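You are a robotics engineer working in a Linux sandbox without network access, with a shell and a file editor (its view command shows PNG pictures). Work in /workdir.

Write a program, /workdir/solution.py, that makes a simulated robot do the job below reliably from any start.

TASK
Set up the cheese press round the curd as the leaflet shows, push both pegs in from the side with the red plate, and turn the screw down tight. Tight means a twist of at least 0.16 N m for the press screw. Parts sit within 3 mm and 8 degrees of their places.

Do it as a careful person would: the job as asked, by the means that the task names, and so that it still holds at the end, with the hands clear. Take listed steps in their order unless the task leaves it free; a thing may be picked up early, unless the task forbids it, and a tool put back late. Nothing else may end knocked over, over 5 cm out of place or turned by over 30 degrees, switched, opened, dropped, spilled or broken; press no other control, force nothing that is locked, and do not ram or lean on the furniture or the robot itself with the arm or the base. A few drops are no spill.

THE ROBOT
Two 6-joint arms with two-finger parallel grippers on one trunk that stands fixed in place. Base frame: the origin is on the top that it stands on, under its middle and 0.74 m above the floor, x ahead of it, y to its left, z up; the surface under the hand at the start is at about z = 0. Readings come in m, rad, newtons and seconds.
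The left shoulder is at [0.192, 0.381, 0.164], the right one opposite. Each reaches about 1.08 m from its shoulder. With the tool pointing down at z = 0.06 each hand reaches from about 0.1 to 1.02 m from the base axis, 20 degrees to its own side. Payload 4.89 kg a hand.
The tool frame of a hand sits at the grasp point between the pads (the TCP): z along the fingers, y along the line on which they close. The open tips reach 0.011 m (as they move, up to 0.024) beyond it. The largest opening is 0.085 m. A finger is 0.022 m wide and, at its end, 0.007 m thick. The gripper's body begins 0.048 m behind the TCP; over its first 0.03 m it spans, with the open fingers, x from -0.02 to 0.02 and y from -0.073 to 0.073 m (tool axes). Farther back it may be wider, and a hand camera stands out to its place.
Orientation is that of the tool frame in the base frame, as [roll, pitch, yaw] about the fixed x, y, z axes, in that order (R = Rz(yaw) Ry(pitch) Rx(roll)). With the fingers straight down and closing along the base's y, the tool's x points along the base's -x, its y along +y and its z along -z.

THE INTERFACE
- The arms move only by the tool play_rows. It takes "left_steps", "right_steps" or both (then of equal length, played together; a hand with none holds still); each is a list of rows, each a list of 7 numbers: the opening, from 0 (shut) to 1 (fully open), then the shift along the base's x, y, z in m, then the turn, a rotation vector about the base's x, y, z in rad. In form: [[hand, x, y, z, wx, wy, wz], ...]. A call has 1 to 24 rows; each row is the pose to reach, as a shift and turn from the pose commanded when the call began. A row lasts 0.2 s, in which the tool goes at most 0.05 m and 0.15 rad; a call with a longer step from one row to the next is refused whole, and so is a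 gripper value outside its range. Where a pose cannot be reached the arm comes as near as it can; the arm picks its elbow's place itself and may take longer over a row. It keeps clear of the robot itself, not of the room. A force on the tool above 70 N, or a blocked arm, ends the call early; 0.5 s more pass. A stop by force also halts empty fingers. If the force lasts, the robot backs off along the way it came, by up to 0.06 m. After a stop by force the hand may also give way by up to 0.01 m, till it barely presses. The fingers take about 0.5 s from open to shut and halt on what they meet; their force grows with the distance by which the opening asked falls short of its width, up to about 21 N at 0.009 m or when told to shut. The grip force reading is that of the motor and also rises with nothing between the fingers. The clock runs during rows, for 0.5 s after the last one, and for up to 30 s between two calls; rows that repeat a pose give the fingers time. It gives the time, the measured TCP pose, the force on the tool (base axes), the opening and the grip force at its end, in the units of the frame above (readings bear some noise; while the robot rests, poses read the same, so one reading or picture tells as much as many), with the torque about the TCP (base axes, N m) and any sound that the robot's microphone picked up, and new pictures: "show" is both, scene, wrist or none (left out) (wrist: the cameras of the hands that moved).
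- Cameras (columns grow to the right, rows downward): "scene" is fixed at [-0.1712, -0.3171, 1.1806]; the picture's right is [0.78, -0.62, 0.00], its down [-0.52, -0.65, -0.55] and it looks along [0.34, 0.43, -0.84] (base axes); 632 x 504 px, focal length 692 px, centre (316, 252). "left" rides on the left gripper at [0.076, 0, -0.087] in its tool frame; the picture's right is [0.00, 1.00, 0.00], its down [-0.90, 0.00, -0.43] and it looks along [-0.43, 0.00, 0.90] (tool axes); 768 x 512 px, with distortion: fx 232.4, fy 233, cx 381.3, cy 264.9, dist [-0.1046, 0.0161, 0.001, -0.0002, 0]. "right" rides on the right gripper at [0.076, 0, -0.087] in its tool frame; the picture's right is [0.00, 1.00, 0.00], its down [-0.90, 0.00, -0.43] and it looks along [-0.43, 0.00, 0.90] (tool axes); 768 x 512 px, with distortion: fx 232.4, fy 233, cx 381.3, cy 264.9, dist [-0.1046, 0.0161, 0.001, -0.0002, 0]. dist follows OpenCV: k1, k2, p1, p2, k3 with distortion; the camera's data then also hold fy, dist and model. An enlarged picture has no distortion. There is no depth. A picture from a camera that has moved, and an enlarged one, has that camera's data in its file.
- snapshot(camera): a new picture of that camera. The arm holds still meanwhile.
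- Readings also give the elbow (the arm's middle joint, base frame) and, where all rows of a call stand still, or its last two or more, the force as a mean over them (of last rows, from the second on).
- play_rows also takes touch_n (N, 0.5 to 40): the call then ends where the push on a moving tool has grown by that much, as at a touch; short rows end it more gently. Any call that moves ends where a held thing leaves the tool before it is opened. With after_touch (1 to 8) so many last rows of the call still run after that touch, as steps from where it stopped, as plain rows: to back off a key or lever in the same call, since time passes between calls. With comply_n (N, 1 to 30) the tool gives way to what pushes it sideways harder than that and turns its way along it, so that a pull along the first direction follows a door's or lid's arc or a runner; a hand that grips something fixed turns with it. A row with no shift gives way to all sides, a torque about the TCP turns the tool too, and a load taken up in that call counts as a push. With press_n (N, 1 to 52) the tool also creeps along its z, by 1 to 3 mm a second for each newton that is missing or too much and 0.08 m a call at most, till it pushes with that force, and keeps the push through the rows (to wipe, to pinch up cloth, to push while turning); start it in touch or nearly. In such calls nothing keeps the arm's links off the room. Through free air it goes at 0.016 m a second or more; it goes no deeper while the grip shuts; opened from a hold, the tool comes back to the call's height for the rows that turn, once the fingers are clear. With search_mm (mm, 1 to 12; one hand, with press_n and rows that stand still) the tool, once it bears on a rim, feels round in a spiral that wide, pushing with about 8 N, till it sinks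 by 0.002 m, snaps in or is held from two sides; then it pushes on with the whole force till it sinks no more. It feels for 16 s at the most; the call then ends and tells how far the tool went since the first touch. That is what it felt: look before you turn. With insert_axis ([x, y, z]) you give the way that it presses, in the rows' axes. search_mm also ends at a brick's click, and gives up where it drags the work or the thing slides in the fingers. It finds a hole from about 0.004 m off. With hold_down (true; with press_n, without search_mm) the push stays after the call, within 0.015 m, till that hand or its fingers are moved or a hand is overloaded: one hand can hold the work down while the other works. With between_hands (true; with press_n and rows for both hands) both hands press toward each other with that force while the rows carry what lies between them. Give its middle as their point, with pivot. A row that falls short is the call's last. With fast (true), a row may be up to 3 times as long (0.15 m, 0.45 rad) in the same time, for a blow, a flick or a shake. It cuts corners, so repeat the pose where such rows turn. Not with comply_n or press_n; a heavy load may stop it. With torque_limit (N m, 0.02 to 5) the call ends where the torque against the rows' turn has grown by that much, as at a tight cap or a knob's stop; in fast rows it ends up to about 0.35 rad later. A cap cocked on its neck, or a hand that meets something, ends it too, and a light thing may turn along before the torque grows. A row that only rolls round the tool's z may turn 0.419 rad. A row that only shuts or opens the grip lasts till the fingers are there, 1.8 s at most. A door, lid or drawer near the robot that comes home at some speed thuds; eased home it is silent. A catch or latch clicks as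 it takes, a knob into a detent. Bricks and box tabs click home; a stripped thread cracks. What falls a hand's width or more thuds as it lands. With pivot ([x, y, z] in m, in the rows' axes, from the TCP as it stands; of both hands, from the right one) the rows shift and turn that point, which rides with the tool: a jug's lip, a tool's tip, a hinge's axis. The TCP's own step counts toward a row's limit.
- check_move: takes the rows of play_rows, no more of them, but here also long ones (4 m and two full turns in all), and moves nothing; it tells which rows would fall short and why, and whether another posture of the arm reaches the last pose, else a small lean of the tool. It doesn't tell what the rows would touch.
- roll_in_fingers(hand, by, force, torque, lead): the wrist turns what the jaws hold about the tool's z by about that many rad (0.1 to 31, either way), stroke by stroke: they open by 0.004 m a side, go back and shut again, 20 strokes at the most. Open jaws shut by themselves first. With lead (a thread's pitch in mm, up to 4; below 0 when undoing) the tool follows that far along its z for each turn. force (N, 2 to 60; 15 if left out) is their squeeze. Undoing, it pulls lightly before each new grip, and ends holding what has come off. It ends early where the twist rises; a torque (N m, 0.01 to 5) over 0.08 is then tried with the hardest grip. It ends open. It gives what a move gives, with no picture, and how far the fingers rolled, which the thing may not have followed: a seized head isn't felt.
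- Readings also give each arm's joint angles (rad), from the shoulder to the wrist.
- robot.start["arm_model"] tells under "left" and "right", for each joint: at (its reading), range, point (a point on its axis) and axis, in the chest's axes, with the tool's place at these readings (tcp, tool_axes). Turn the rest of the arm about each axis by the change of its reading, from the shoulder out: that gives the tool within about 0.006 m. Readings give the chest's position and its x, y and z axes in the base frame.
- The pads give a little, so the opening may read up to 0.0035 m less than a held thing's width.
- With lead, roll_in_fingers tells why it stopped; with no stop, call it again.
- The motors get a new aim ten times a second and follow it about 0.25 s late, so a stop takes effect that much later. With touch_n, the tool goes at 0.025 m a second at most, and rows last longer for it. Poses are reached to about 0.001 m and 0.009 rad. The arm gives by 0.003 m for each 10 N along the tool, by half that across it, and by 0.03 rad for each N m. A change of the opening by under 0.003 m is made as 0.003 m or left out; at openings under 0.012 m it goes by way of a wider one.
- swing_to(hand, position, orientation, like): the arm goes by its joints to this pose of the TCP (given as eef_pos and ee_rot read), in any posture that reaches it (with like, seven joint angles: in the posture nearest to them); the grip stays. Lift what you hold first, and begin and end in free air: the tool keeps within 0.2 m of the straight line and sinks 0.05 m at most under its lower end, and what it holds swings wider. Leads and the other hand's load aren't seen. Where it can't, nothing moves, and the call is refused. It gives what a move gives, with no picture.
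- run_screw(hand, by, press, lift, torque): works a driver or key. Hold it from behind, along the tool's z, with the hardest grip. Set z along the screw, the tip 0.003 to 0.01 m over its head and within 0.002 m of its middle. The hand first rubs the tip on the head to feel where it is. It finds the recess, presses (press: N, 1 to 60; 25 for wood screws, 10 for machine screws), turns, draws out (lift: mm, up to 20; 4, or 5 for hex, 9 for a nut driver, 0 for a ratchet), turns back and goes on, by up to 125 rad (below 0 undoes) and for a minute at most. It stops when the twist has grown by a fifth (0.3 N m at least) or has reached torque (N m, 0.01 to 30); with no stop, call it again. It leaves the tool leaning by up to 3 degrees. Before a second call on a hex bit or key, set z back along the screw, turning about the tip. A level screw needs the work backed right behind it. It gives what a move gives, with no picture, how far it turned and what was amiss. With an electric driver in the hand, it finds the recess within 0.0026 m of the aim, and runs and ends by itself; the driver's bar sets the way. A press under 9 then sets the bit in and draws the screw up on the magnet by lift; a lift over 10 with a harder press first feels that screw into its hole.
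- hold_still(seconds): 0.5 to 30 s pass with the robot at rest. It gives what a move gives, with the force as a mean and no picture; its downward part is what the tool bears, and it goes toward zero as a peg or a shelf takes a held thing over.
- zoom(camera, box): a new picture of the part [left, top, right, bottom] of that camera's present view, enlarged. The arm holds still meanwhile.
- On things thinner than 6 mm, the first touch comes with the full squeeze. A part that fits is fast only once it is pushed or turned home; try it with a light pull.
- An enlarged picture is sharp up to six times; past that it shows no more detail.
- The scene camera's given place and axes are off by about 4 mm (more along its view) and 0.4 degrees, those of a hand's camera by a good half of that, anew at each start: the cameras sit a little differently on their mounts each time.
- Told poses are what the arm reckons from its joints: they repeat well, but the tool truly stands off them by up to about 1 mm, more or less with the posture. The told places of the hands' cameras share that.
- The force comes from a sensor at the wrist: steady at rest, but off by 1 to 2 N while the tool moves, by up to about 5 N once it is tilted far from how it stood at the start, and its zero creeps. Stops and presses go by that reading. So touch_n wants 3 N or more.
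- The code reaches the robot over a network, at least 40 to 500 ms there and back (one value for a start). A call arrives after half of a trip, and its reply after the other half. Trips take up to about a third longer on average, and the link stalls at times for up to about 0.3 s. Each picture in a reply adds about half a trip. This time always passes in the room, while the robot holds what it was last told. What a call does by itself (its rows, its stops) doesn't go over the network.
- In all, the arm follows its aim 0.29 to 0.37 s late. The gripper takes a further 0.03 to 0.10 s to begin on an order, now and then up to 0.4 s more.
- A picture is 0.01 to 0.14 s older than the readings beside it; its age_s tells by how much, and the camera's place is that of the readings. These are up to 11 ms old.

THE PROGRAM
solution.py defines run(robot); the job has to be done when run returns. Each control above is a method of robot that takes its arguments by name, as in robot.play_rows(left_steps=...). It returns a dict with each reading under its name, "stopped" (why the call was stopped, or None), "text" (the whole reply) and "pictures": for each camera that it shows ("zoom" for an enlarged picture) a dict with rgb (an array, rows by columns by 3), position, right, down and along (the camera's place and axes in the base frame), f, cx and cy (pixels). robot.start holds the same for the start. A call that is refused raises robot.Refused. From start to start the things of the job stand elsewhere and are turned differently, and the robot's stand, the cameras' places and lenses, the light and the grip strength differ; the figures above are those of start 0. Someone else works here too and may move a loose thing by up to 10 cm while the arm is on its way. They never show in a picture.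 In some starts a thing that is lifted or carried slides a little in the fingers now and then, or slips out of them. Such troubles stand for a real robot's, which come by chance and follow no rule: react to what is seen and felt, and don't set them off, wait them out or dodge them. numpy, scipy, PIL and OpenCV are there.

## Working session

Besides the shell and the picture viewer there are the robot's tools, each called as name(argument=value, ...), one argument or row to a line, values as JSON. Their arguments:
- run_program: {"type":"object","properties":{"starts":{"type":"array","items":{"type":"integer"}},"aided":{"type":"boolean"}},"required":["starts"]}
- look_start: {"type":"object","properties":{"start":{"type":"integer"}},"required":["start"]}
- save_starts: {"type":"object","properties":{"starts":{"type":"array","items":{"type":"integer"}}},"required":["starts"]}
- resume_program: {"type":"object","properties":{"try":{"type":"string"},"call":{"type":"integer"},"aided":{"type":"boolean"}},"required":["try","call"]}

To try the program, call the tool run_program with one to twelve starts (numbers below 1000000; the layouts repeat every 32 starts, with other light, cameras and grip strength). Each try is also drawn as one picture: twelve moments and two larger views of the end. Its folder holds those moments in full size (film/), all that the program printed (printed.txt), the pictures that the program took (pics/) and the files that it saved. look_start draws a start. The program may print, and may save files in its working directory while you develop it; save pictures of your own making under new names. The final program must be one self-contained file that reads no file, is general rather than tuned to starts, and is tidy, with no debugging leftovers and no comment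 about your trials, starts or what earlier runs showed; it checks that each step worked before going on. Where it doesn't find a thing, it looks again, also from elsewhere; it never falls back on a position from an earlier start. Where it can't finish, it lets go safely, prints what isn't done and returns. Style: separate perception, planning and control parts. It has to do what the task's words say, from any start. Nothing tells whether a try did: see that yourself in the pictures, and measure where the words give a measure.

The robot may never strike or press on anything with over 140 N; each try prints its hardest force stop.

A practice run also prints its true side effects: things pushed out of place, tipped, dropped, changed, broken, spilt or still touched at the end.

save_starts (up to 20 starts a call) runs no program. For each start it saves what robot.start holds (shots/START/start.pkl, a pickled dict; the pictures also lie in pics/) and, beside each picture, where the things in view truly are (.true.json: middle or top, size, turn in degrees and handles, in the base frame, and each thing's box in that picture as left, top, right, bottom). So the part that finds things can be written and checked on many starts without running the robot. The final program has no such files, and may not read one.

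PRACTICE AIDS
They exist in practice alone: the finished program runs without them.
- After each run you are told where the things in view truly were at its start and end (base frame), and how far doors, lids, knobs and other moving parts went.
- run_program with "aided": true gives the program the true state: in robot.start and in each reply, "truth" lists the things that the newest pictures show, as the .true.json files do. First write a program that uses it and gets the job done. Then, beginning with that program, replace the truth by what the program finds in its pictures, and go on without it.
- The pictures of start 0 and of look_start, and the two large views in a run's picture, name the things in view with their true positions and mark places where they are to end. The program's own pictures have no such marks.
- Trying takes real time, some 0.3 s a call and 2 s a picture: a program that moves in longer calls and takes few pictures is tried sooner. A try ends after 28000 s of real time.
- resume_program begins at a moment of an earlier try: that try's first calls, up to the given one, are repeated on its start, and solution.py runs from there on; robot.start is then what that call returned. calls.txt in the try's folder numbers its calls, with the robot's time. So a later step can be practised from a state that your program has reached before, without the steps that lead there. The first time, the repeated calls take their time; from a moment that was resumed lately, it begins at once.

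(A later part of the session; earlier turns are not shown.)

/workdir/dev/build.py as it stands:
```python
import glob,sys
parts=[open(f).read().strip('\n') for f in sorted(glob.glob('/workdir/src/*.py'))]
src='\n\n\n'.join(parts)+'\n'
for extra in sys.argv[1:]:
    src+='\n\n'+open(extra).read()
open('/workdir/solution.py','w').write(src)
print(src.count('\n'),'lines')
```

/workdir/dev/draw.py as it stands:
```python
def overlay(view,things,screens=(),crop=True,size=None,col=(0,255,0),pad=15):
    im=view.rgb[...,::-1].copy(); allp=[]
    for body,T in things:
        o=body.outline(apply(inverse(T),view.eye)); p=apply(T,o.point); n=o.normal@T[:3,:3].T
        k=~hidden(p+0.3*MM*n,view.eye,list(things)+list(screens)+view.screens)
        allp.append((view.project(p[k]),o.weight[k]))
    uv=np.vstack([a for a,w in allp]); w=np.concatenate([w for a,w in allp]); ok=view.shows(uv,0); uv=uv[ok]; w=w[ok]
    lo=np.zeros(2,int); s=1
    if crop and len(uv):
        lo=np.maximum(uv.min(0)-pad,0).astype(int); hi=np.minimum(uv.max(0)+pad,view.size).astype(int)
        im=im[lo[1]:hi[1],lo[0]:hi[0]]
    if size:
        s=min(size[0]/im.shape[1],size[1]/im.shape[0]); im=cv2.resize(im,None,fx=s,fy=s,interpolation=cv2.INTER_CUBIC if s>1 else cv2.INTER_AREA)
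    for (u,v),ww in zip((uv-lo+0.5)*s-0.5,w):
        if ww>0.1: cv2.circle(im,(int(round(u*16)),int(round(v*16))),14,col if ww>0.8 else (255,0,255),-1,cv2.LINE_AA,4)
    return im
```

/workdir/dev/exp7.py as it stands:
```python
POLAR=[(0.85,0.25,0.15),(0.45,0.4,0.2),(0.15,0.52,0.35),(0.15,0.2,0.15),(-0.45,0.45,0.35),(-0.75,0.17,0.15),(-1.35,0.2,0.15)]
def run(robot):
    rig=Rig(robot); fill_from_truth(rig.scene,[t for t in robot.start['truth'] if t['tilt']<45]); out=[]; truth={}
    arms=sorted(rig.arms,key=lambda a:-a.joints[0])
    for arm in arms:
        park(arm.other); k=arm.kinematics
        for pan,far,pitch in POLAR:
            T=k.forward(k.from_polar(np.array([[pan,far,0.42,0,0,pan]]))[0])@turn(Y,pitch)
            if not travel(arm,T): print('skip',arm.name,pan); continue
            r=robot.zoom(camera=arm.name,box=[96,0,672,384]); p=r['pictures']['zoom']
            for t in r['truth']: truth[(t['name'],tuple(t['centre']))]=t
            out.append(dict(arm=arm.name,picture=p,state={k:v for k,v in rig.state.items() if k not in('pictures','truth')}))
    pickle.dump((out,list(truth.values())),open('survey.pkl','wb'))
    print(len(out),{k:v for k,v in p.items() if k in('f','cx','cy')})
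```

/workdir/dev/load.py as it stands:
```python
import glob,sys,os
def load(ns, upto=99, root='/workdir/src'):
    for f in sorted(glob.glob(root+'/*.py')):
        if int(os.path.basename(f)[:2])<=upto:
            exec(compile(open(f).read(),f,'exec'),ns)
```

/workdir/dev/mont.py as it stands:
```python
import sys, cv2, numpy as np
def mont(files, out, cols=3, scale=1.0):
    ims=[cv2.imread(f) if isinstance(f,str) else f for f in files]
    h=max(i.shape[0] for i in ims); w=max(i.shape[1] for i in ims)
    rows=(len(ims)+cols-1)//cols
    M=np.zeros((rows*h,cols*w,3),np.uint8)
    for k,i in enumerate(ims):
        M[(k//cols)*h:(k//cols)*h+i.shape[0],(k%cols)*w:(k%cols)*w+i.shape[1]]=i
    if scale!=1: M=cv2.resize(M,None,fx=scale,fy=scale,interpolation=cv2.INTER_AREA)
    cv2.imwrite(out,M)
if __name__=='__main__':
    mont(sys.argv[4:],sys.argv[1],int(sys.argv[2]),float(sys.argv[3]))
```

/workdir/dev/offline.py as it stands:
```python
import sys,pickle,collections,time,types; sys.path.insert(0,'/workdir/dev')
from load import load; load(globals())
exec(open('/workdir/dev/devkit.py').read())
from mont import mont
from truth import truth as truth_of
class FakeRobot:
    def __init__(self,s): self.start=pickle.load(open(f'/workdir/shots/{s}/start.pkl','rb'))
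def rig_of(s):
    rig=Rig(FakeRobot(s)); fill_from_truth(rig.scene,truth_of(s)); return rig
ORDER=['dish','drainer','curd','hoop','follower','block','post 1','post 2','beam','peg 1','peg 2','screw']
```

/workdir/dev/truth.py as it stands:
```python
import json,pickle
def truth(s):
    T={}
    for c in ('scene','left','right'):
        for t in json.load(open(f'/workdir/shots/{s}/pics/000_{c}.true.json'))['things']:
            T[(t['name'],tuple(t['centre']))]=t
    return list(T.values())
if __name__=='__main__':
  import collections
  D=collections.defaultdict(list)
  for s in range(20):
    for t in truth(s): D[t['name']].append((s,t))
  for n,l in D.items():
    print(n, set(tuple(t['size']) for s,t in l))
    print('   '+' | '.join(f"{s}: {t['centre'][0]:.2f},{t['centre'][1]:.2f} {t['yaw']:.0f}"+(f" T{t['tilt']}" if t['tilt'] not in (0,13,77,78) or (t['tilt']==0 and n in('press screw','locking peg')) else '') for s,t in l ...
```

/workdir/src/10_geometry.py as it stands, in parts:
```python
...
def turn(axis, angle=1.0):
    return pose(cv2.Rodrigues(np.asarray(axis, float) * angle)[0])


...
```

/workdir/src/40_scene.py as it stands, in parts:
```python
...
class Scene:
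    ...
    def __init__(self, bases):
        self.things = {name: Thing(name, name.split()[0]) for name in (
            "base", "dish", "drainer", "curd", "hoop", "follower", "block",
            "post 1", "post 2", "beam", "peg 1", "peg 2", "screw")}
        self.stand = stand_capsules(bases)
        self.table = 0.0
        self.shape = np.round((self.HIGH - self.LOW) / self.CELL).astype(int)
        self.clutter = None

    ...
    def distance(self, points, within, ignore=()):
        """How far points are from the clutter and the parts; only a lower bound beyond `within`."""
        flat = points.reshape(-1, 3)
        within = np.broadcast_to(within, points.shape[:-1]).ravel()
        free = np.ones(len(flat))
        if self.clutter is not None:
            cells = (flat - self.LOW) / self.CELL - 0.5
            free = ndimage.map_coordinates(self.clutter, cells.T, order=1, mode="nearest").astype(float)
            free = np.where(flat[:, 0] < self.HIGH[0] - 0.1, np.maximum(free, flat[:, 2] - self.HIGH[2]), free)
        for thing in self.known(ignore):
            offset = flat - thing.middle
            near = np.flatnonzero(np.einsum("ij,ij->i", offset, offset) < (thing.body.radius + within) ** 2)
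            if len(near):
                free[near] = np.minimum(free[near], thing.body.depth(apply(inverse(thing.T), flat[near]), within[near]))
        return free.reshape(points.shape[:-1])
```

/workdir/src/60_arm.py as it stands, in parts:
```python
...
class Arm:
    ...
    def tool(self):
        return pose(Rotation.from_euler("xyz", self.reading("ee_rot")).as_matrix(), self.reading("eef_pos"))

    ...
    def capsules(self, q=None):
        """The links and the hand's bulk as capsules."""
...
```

run_program(
  starts=[9,15],
  aided=true,
)

```text
start 9: the program ran to its end; ended at 50 s after 29 calls; force stops 0; side effects: none; picture: runs/021_start9/film.png
truly, at the start (base frame, m): cheese press base middle [0.367, 0.013, 0.021], turned 98.0 degrees; press post middle [0.367, -0.33, 0.096], turned 55.0 degrees; locking peg middle [0.272, -0.138, 0.006], turned -7.0 degrees; press post middle [0.158, -0.138, 0.025], turned -44.0 degrees; locking peg middle [0.373, -0.261, 0.006], turned -48.0 degrees; whey dish middle [0.062, 0.141, 0.012], turned 176.0 degrees; drainer middle [0.261, 0.443, 0.009], turned 68.0 degrees; round curd middle [0.291, 0.31, 0.018], turned 54.0 degrees; mould hoop middle [0.419, 0.228, 0.026], turned -81.0 degrees; follower middle [0.279, -0.191, 0.017], turned 159.0 degrees; pressure block middle [0.167, -0.213, 0.013], turned -20.0 degrees; cross beam middle [0.22, 0.029, 0.015], turned -94.0 degrees; press screw middle [0.391, -0.171, 0.016], turned -12.0 degrees; leaflet middle [0.624, 0.076, 0.133], turned -89.0 degrees; gingerbread man middle [0.46, -0.445, 0.045], turned -90.0 degrees; post holder middle [0.451, -0.233, 0.017], turned -83.0 degrees
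truly, at the end (base frame, m): cheese press base middle [0.367, 0.013, 0.021], turned 98.0 degrees; press post middle [0.367, -0.33, 0.096], turned 55.0 degrees; locking peg middle [0.272, -0.138, 0.006], turned -7.0 degrees; press post middle [0.158, -0.138, 0.025], turned -44.0 degrees; locking peg middle [0.373, -0.261, 0.006], turned -48.0 degrees; whey dish middle [0.062, 0.141, 0.012], turned 176.0 degrees; drainer middle [0.261, 0.443, 0.009], turned 68.0 degrees; round curd middle [0.291, 0.31, 0.018], turned 54.0 degrees; mould hoop middle [0.419, 0.228, 0.026], turned -81.0 degrees; follower middle [0.279, -0.191, 0.017], turned 159.0 degrees; cross beam middle [0.22, 0.029, 0.015], turned -94.0 degrees; press screw middle [0.391, -0.171, 0.016], turned -12.0 degrees; side wall middle [0.375, -0.575, 0.038], turned -90.0 degrees; sugar stick middle [0.224, -0.815, 0.015], turned 0.0 degrees; roof panel middle [0.275, -0.575, 0.013], turned -4.0 degrees; stick rest middle [0.225, -0.815, 0.008], turned 0.0 degrees
truly, parts that move: hall door handle turns from 0 (shut) to 40 (open) degrees: -0 at the start, -0 to -0 on the way, -0 at the end; hall door turns from 0 (shut) to 100 (open) degrees: 69 at the start, 69 to 69 on the way, 69 at the end
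travel stopped stopped in row 6 (left hand): the arm was blocked (hand on something outside); the commanded pose is now the measured one
travel stopped stopped in row 11 (left hand): the arm was blocked; the commanded pose is now the measured one
travel stopped stopped in row 6 (right hand): the arm was blocked; the commanded pose is now the measured one
travel stopped stopped in row 11 (right hand): the arm was blocked; the commanded pose is now the measured one
14 {'f': 259.5, 'cx': 380.2, 'cy': 353.9}

start 15: the program ran to its end; ended at 54 s after 29 calls; force stops 1, the hardest at 70 N; side effects: none; picture: runs/021_start15/film.png
truly, at the start (base frame, m): cheese press base middle [0.337, -0.077, 0.021], turned -92.0 degrees; press post middle [0.472, -0.043, 0.096], turned -122.0 degrees; locking peg middle [0.15, -0.553, 0.006], turned -151.0 degrees; press post middle [0.339, -0.367, 0.096], turned 177.0 degrees; locking peg middle [0.311, -0.26, 0.006], turned -50.0 degrees; whey dish middle [0.329, 0.136, 0.012], turned -91.0 degrees; drainer middle [0.328, 0.28, 0.009], turned -49.0 degrees; round curd middle [0.481, 0.275, 0.021], turned 120.0 degrees; mould hoop middle [0.472, 0.081, 0.026], turned -6.0 degrees; follower middle [0.14, -0.223, 0.017], turned -5.0 degrees; pressure block middle [0.12, -0.111, 0.013], turned 106.0 degrees; cross beam middle [0.23, -0.085, 0.015], turned -90.0 degrees; press screw middle [0.219, -0.316, 0.016], turned -5.0 degrees; yellow lollipop middle [0.355, -0.557, 0.037], turned -90.0 degrees; leaflet middle [0.619, -0.045, 0.133], turned -90.0 degrees; red lollipop middle [0.27, -0.533, 0.037], turned -90.0 degrees
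truly, at the end (base frame, m): cheese press base middle [0.337, -0.077, 0.021], turned -92.0 degrees; press post middle [0.472, -0.043, 0.096], turned -122.0 degrees; locking peg middle [0.15, -0.553, 0.006], turned -151.0 degrees; press post middle [0.339, -0.367, 0.096], turned 177.0 degrees; locking peg middle [0.311, -0.26, 0.006], turned -50.0 degrees; whey dish middle [0.329, 0.136, 0.012], turned -91.0 degrees; drainer middle [0.328, 0.28, 0.009], turned -49.0 degrees; round curd middle [0.481, 0.275, 0.021], turned 120.0 degrees; mould hoop middle [0.472, 0.081, 0.026], turned -6.0 degrees; follower middle [0.14, -0.223, 0.017], turned -5.0 degrees; pressure block middle [0.12, -0.111, 0.013], turned 106.0 degrees; cross beam middle [0.23, -0.085, 0.015], turned -90.0 degrees; press screw middle [0.219, -0.316, 0.016], turned -5.0 degrees; red lollipop middle [0.27, -0.533, 0.037], turned -90.0 degrees; side wall middle [0.375, -0.675, 0.038], turned -90.0 degrees; yellow lollipop middle [0.355, -0.557, 0.037], turned -90.0 degrees
truly, parts that move: hall door turns from 0 (shut) to 100 (open) degrees: 69 at the start, 69 to 69 on the way, 69 at the end; hall door handle turns from 0 (shut) to 40 (open) degrees: -0 at the start, -0 to -0 on the way, -0 at the end
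travel stopped stopped in row 6 (left hand): the force on the tool passed its limit at 70 N (the readings are from after the stop); the commanded pose is now the measured one
travel stopped stopped in row 11 (left hand): the arm was blocked; the commanded pose is now the measured one
travel stopped stopped in row 6 (right hand): the arm was blocked; the commanded pose is now the measured one
travel stopped stopped in row 11 (right hand): the arm was blocked (hand on something outside); the commanded pose is now the measured one
14 {'f': 259.5, 'cx': 380.2, 'cy': 353.9}
```

```bash
cd /workdir; python - <<'E'
exec(open('/workdir/dev/offline.py').read())
for s in (9,15):
    out,tr=pickle.load(open(f'runs/021_start{s}/survey.pkl','rb')); rig=rig_of(s)
    for o in out:
        rig.state=o['state']
        if rig.state['stopped']:
            arm=[a for a in rig.arms if a.name==o['arm']][0]
            print(s,arm.name,np.round(arm.tool[:3,3],3),'max x',[round(max(c.start[0],c.start[0]+c.span[0])+c.thickness,3) for c in arm.capsules()],rig.state[arm.name+'_force'])
    print([(t['centre'],t['yaw']) for t in tr if t['name']=='leaflet'])
E
ls runs/021_start15/film
```

```text
9 left [0.604 0.162 0.345] max x [np.float64(0.112), np.float64(0.26), np.float64(0.291), np.float64(0.658), np.float64(0.661), np.float64(0.725), np.float64(0.731), np.float64(0.696), np.float64(0.657), np.float64(0.638), np.float64(0.703)] [1.1, -0.2, 0.7]
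9 left [0.588 0.512 0.343] max x [np.float64(0.179), np.float64(0.272), np.float64(0.286), np.float64(0.577), np.float64(0.616), np.float64(0.713), np.float64(0.72), np.float64(0.683), np.float64(0.643), np.float64(0.622), np.float64(0.688)] [1.0, -0.2, 1.1]
9 right [ 0.595 -0.161  0.343] max x [np.float64(0.112), np.float64(0.247), np.float64(0.279), np.float64(0.646), np.float64(0.649), np.float64(0.713), np.float64(0.719), np.float64(0.685), np.float64(0.647), np.float64(0.628), np.float64(0.692)] [0.2, -0.5, -0.2]
9 right [ 0.59  -0.515  0.343] max x [np.float64(0.18), np.float64(0.271), np.float64(0.286), np.float64(0.575), np.float64(0.615), np.float64(0.712), np.float64(0.719), np.float64(0.683), np.float64(0.644), np.float64(0.624), np.float64(0.689)] [0.2, -0.2, -0.1]
[([0.618, -0.815, 0.133], -90.0), ([0.624, 0.076, 0.133], -89.0)]
15 left [0.606 0.162 0.344] max x [np.float64(0.112), np.float64(0.26), np.float64(0.291), np.float64(0.658), np.float64(0.661), np.float64(0.725), np.float64(0.731), np.float64(0.697), np.float64(0.659), np.float64(0.64), np.float64(0.704)] [1.5, -0.2, 0.8]
15 left [0.588 0.516 0.344] max x [np.float64(0.18), np.float64(0.272), np.float64(0.286), np.float64(0.576), np.float64(0.616), np.float64(0.713), np.float64(0.72), np.float64(0.682), np.float64(0.642), np.float64(0.622), np.float64(0.688)] [1.9, 0.2, 0.3]
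15 right [ 0.596 -0.163  0.344] max x [np.float64(0.112), np.float64(0.248), np.float64(0.28), np.float64(0.647), np.float64(0.65), np.float64(0.714), np.float64(0.72), np.float64(0.686), np.float64(0.648), np.float64(0.629), np.float64(0.693)] [0.5, -0.6, 0.8]
15 right [ 0.601 -0.516  0.344] max x [np.float64(0.178), np.float64(0.283), np.float64(0.297), np.float64(0.589), np.float64(0.628), np.float64(0.725), np.float64(0.732), np.float64(0.695), np.float64(0.655), np.float64(0.635), np.float64(0.701)] [0.7, -0.5, 1.0]
[([0.619, -0.045, 0.133], -90.0)]
00_0s.png
01_7s.png
02_13s.png
03_13s.png
04_21s.png
05_28s.png
06_33s.png
07_40s.png
08_47s.png
09_47s.png
10_54s.png
11_54s.png
```

View /workdir/runs/021_start15/film.png

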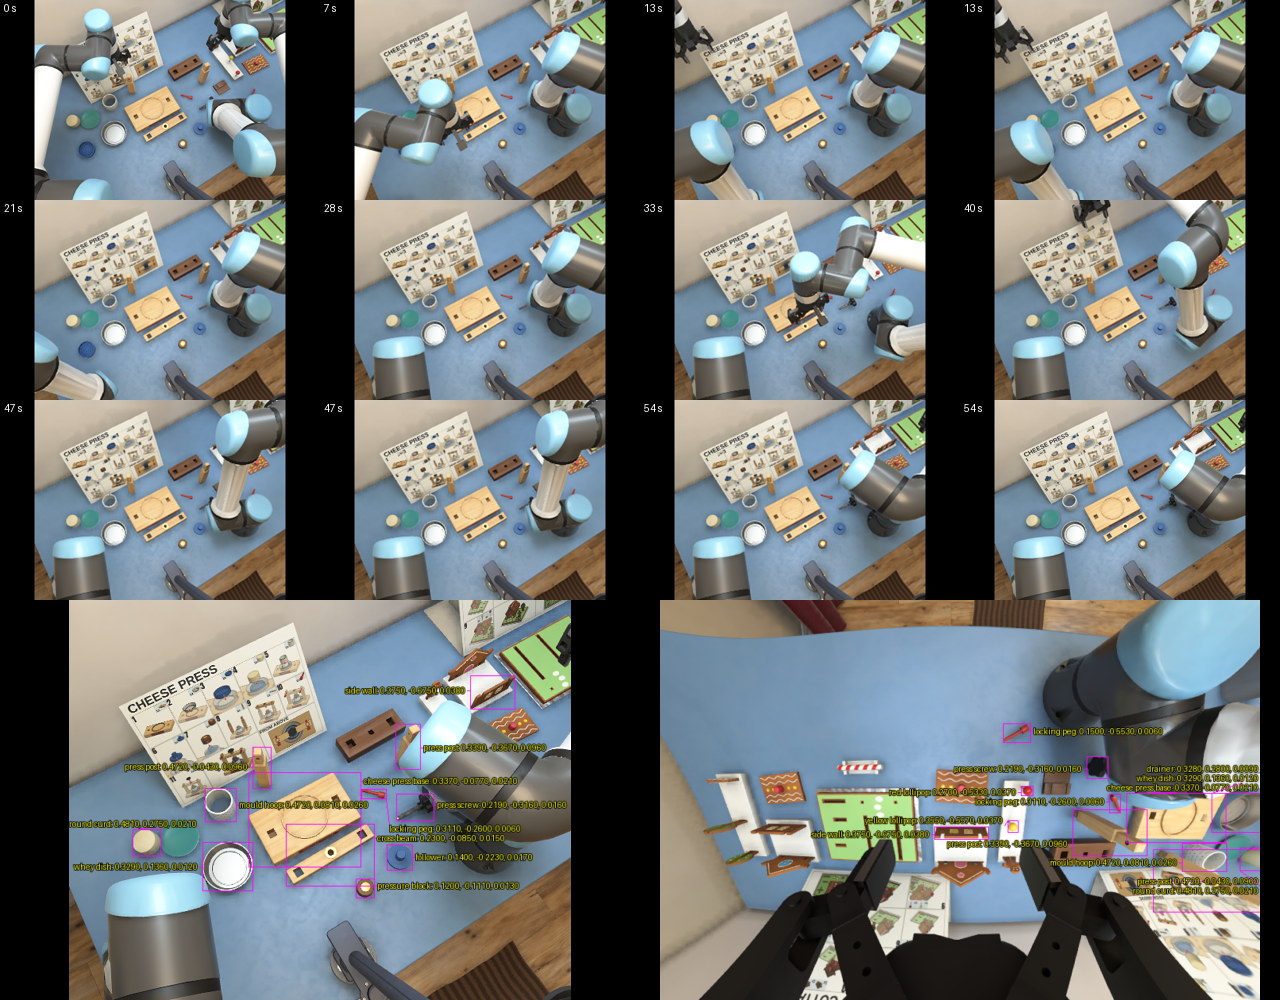

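```bash
cd /workdir
python - <<'E'
p='src/40_scene.py'; s=open(p).read()
s=s.replace("        self.table = 0.0\n","        self.table, self.wall = 0.0, 0.715\n")
s=s.replace("""            free = np.where(flat[:, 0] < self.HIGH[0] - 0.1, np.maximum(free, flat[:, 2] - self.HIGH[2]), free)
""","""            free = np.maximum(free, flat[:, 2] - self.HIGH[2])
        free = np.minimum(free, self.wall - flat[:, 0])
""")
open(p,'w').write(s)
p='dev/exp7.py'; s=open(p).read()
s=s.replace("(0.15,0.52,0.35)","(0.15,0.44,0.12)").replace("(-0.45,0.45,0.35)","(-0.45,0.4,0.12)").replace("(0.45,0.4,0.2)","(0.5,0.38,0.15)")
open(p,'w').write(s)
E
python dev/build.py dev/devkit.py dev/expkit.py dev/exp7.py; python - <<'E'
import pickle,sys; sys.path.insert(0,'/workdir/dev')
from mont import mont
out,tr=pickle.load(open('/workdir/runs/021_start15/survey.pkl','rb'))
mont([o['picture']['rgb'][...,::-1] for o in [out[i] for i in (0,1,3,7,8,10,11,12,13)]],'/workdir/viz/a.png',3,0.8)
E
```

```text
1459 lines
```

View /workdir/viz/a.png

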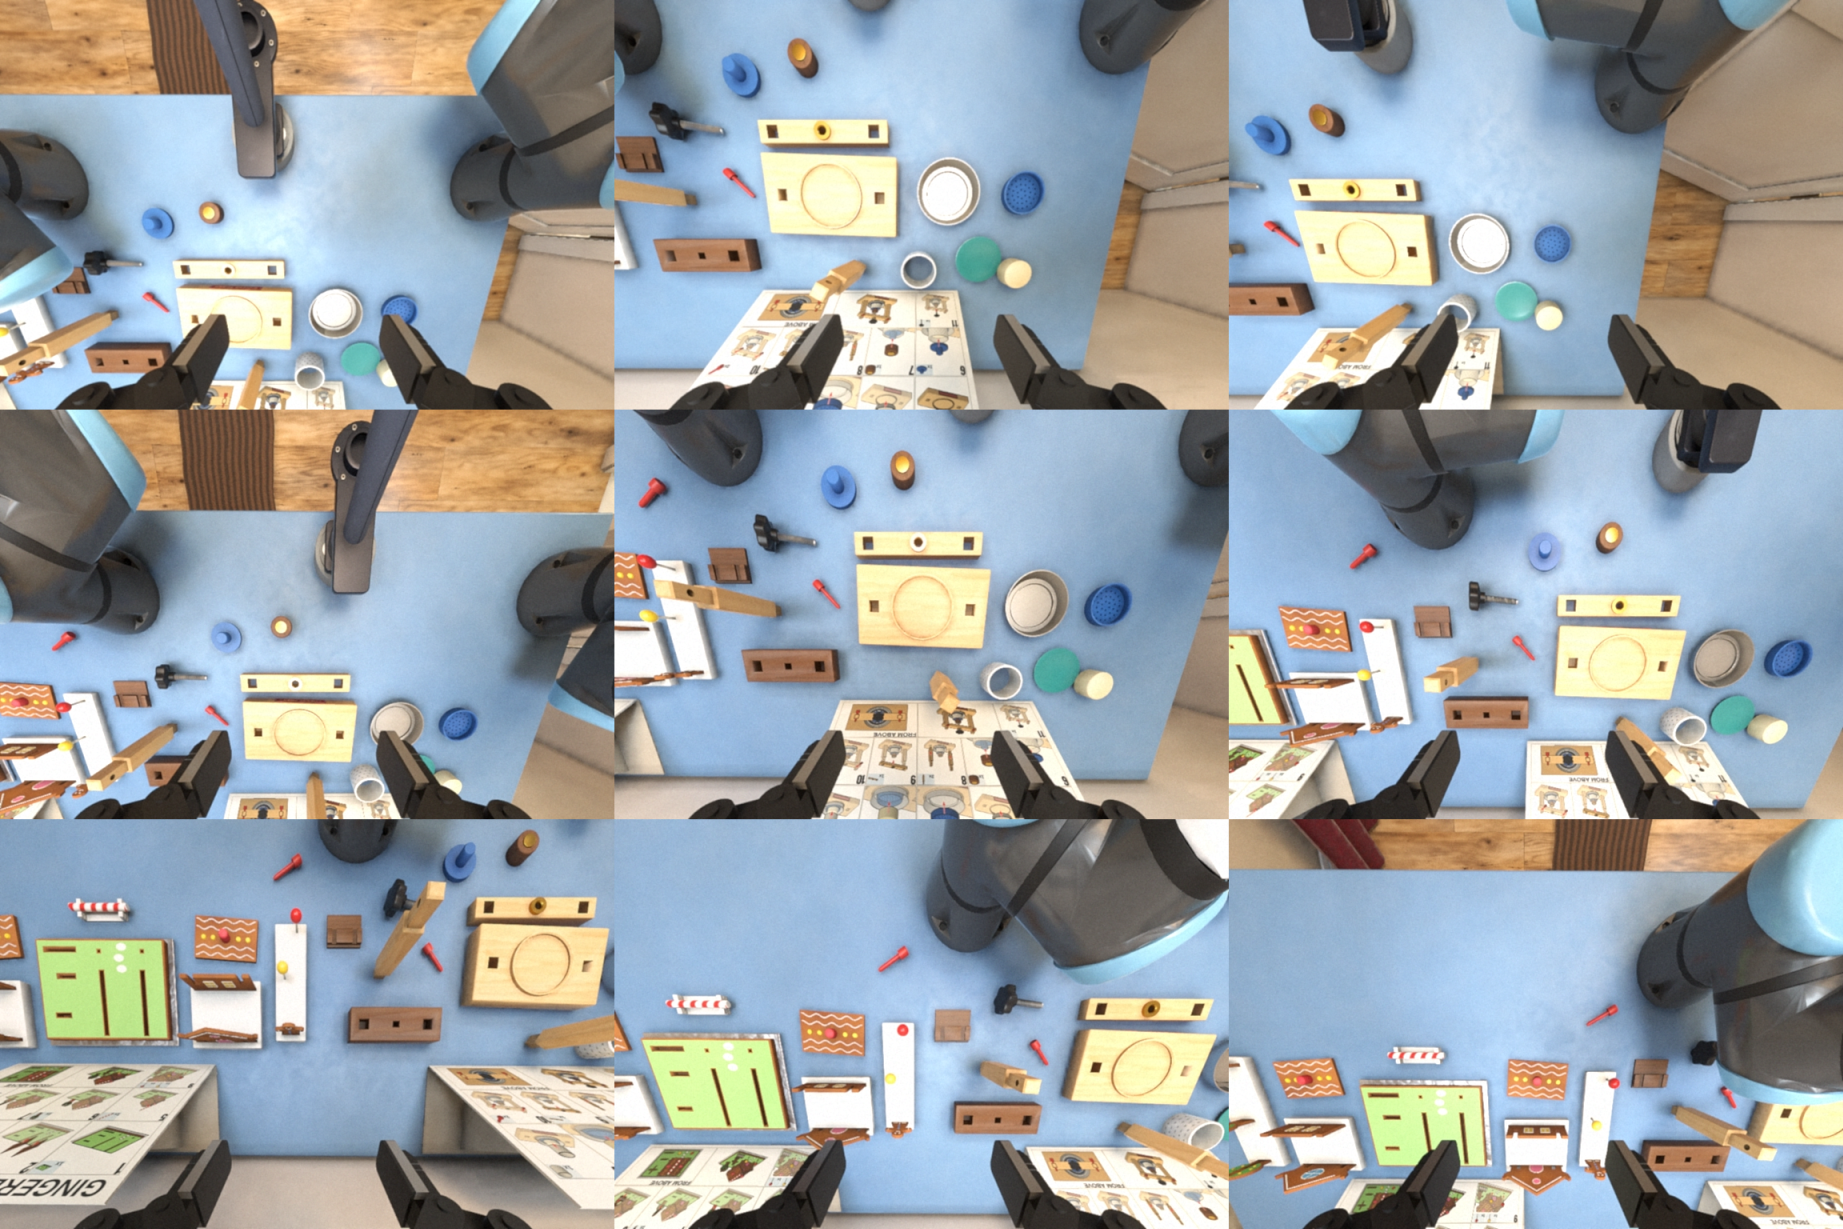

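```bash
cd /workdir && python - <<'E'
p='dev/exp7.py'; s=open(p).read()
i=s.index('\n')
s="POLAR=[(0.85,0.27,0.0),(0.5,0.38,0.1),(0.15,0.44,0.15),(0.15,0.2,0.0),(-0.45,0.4,0.15),(-0.75,0.17,0.0),(-1.35,0.24,0.0)]"+s[i:]
s=s.replace("    print(len(out),{k:v for k,v in p.items() if k in('f','cx','cy')})\n","")
open(p,'w').write(s)
E
python dev/build.py dev/devkit.py dev/expkit.py dev/exp7.py
```

```text
1458 lines
```

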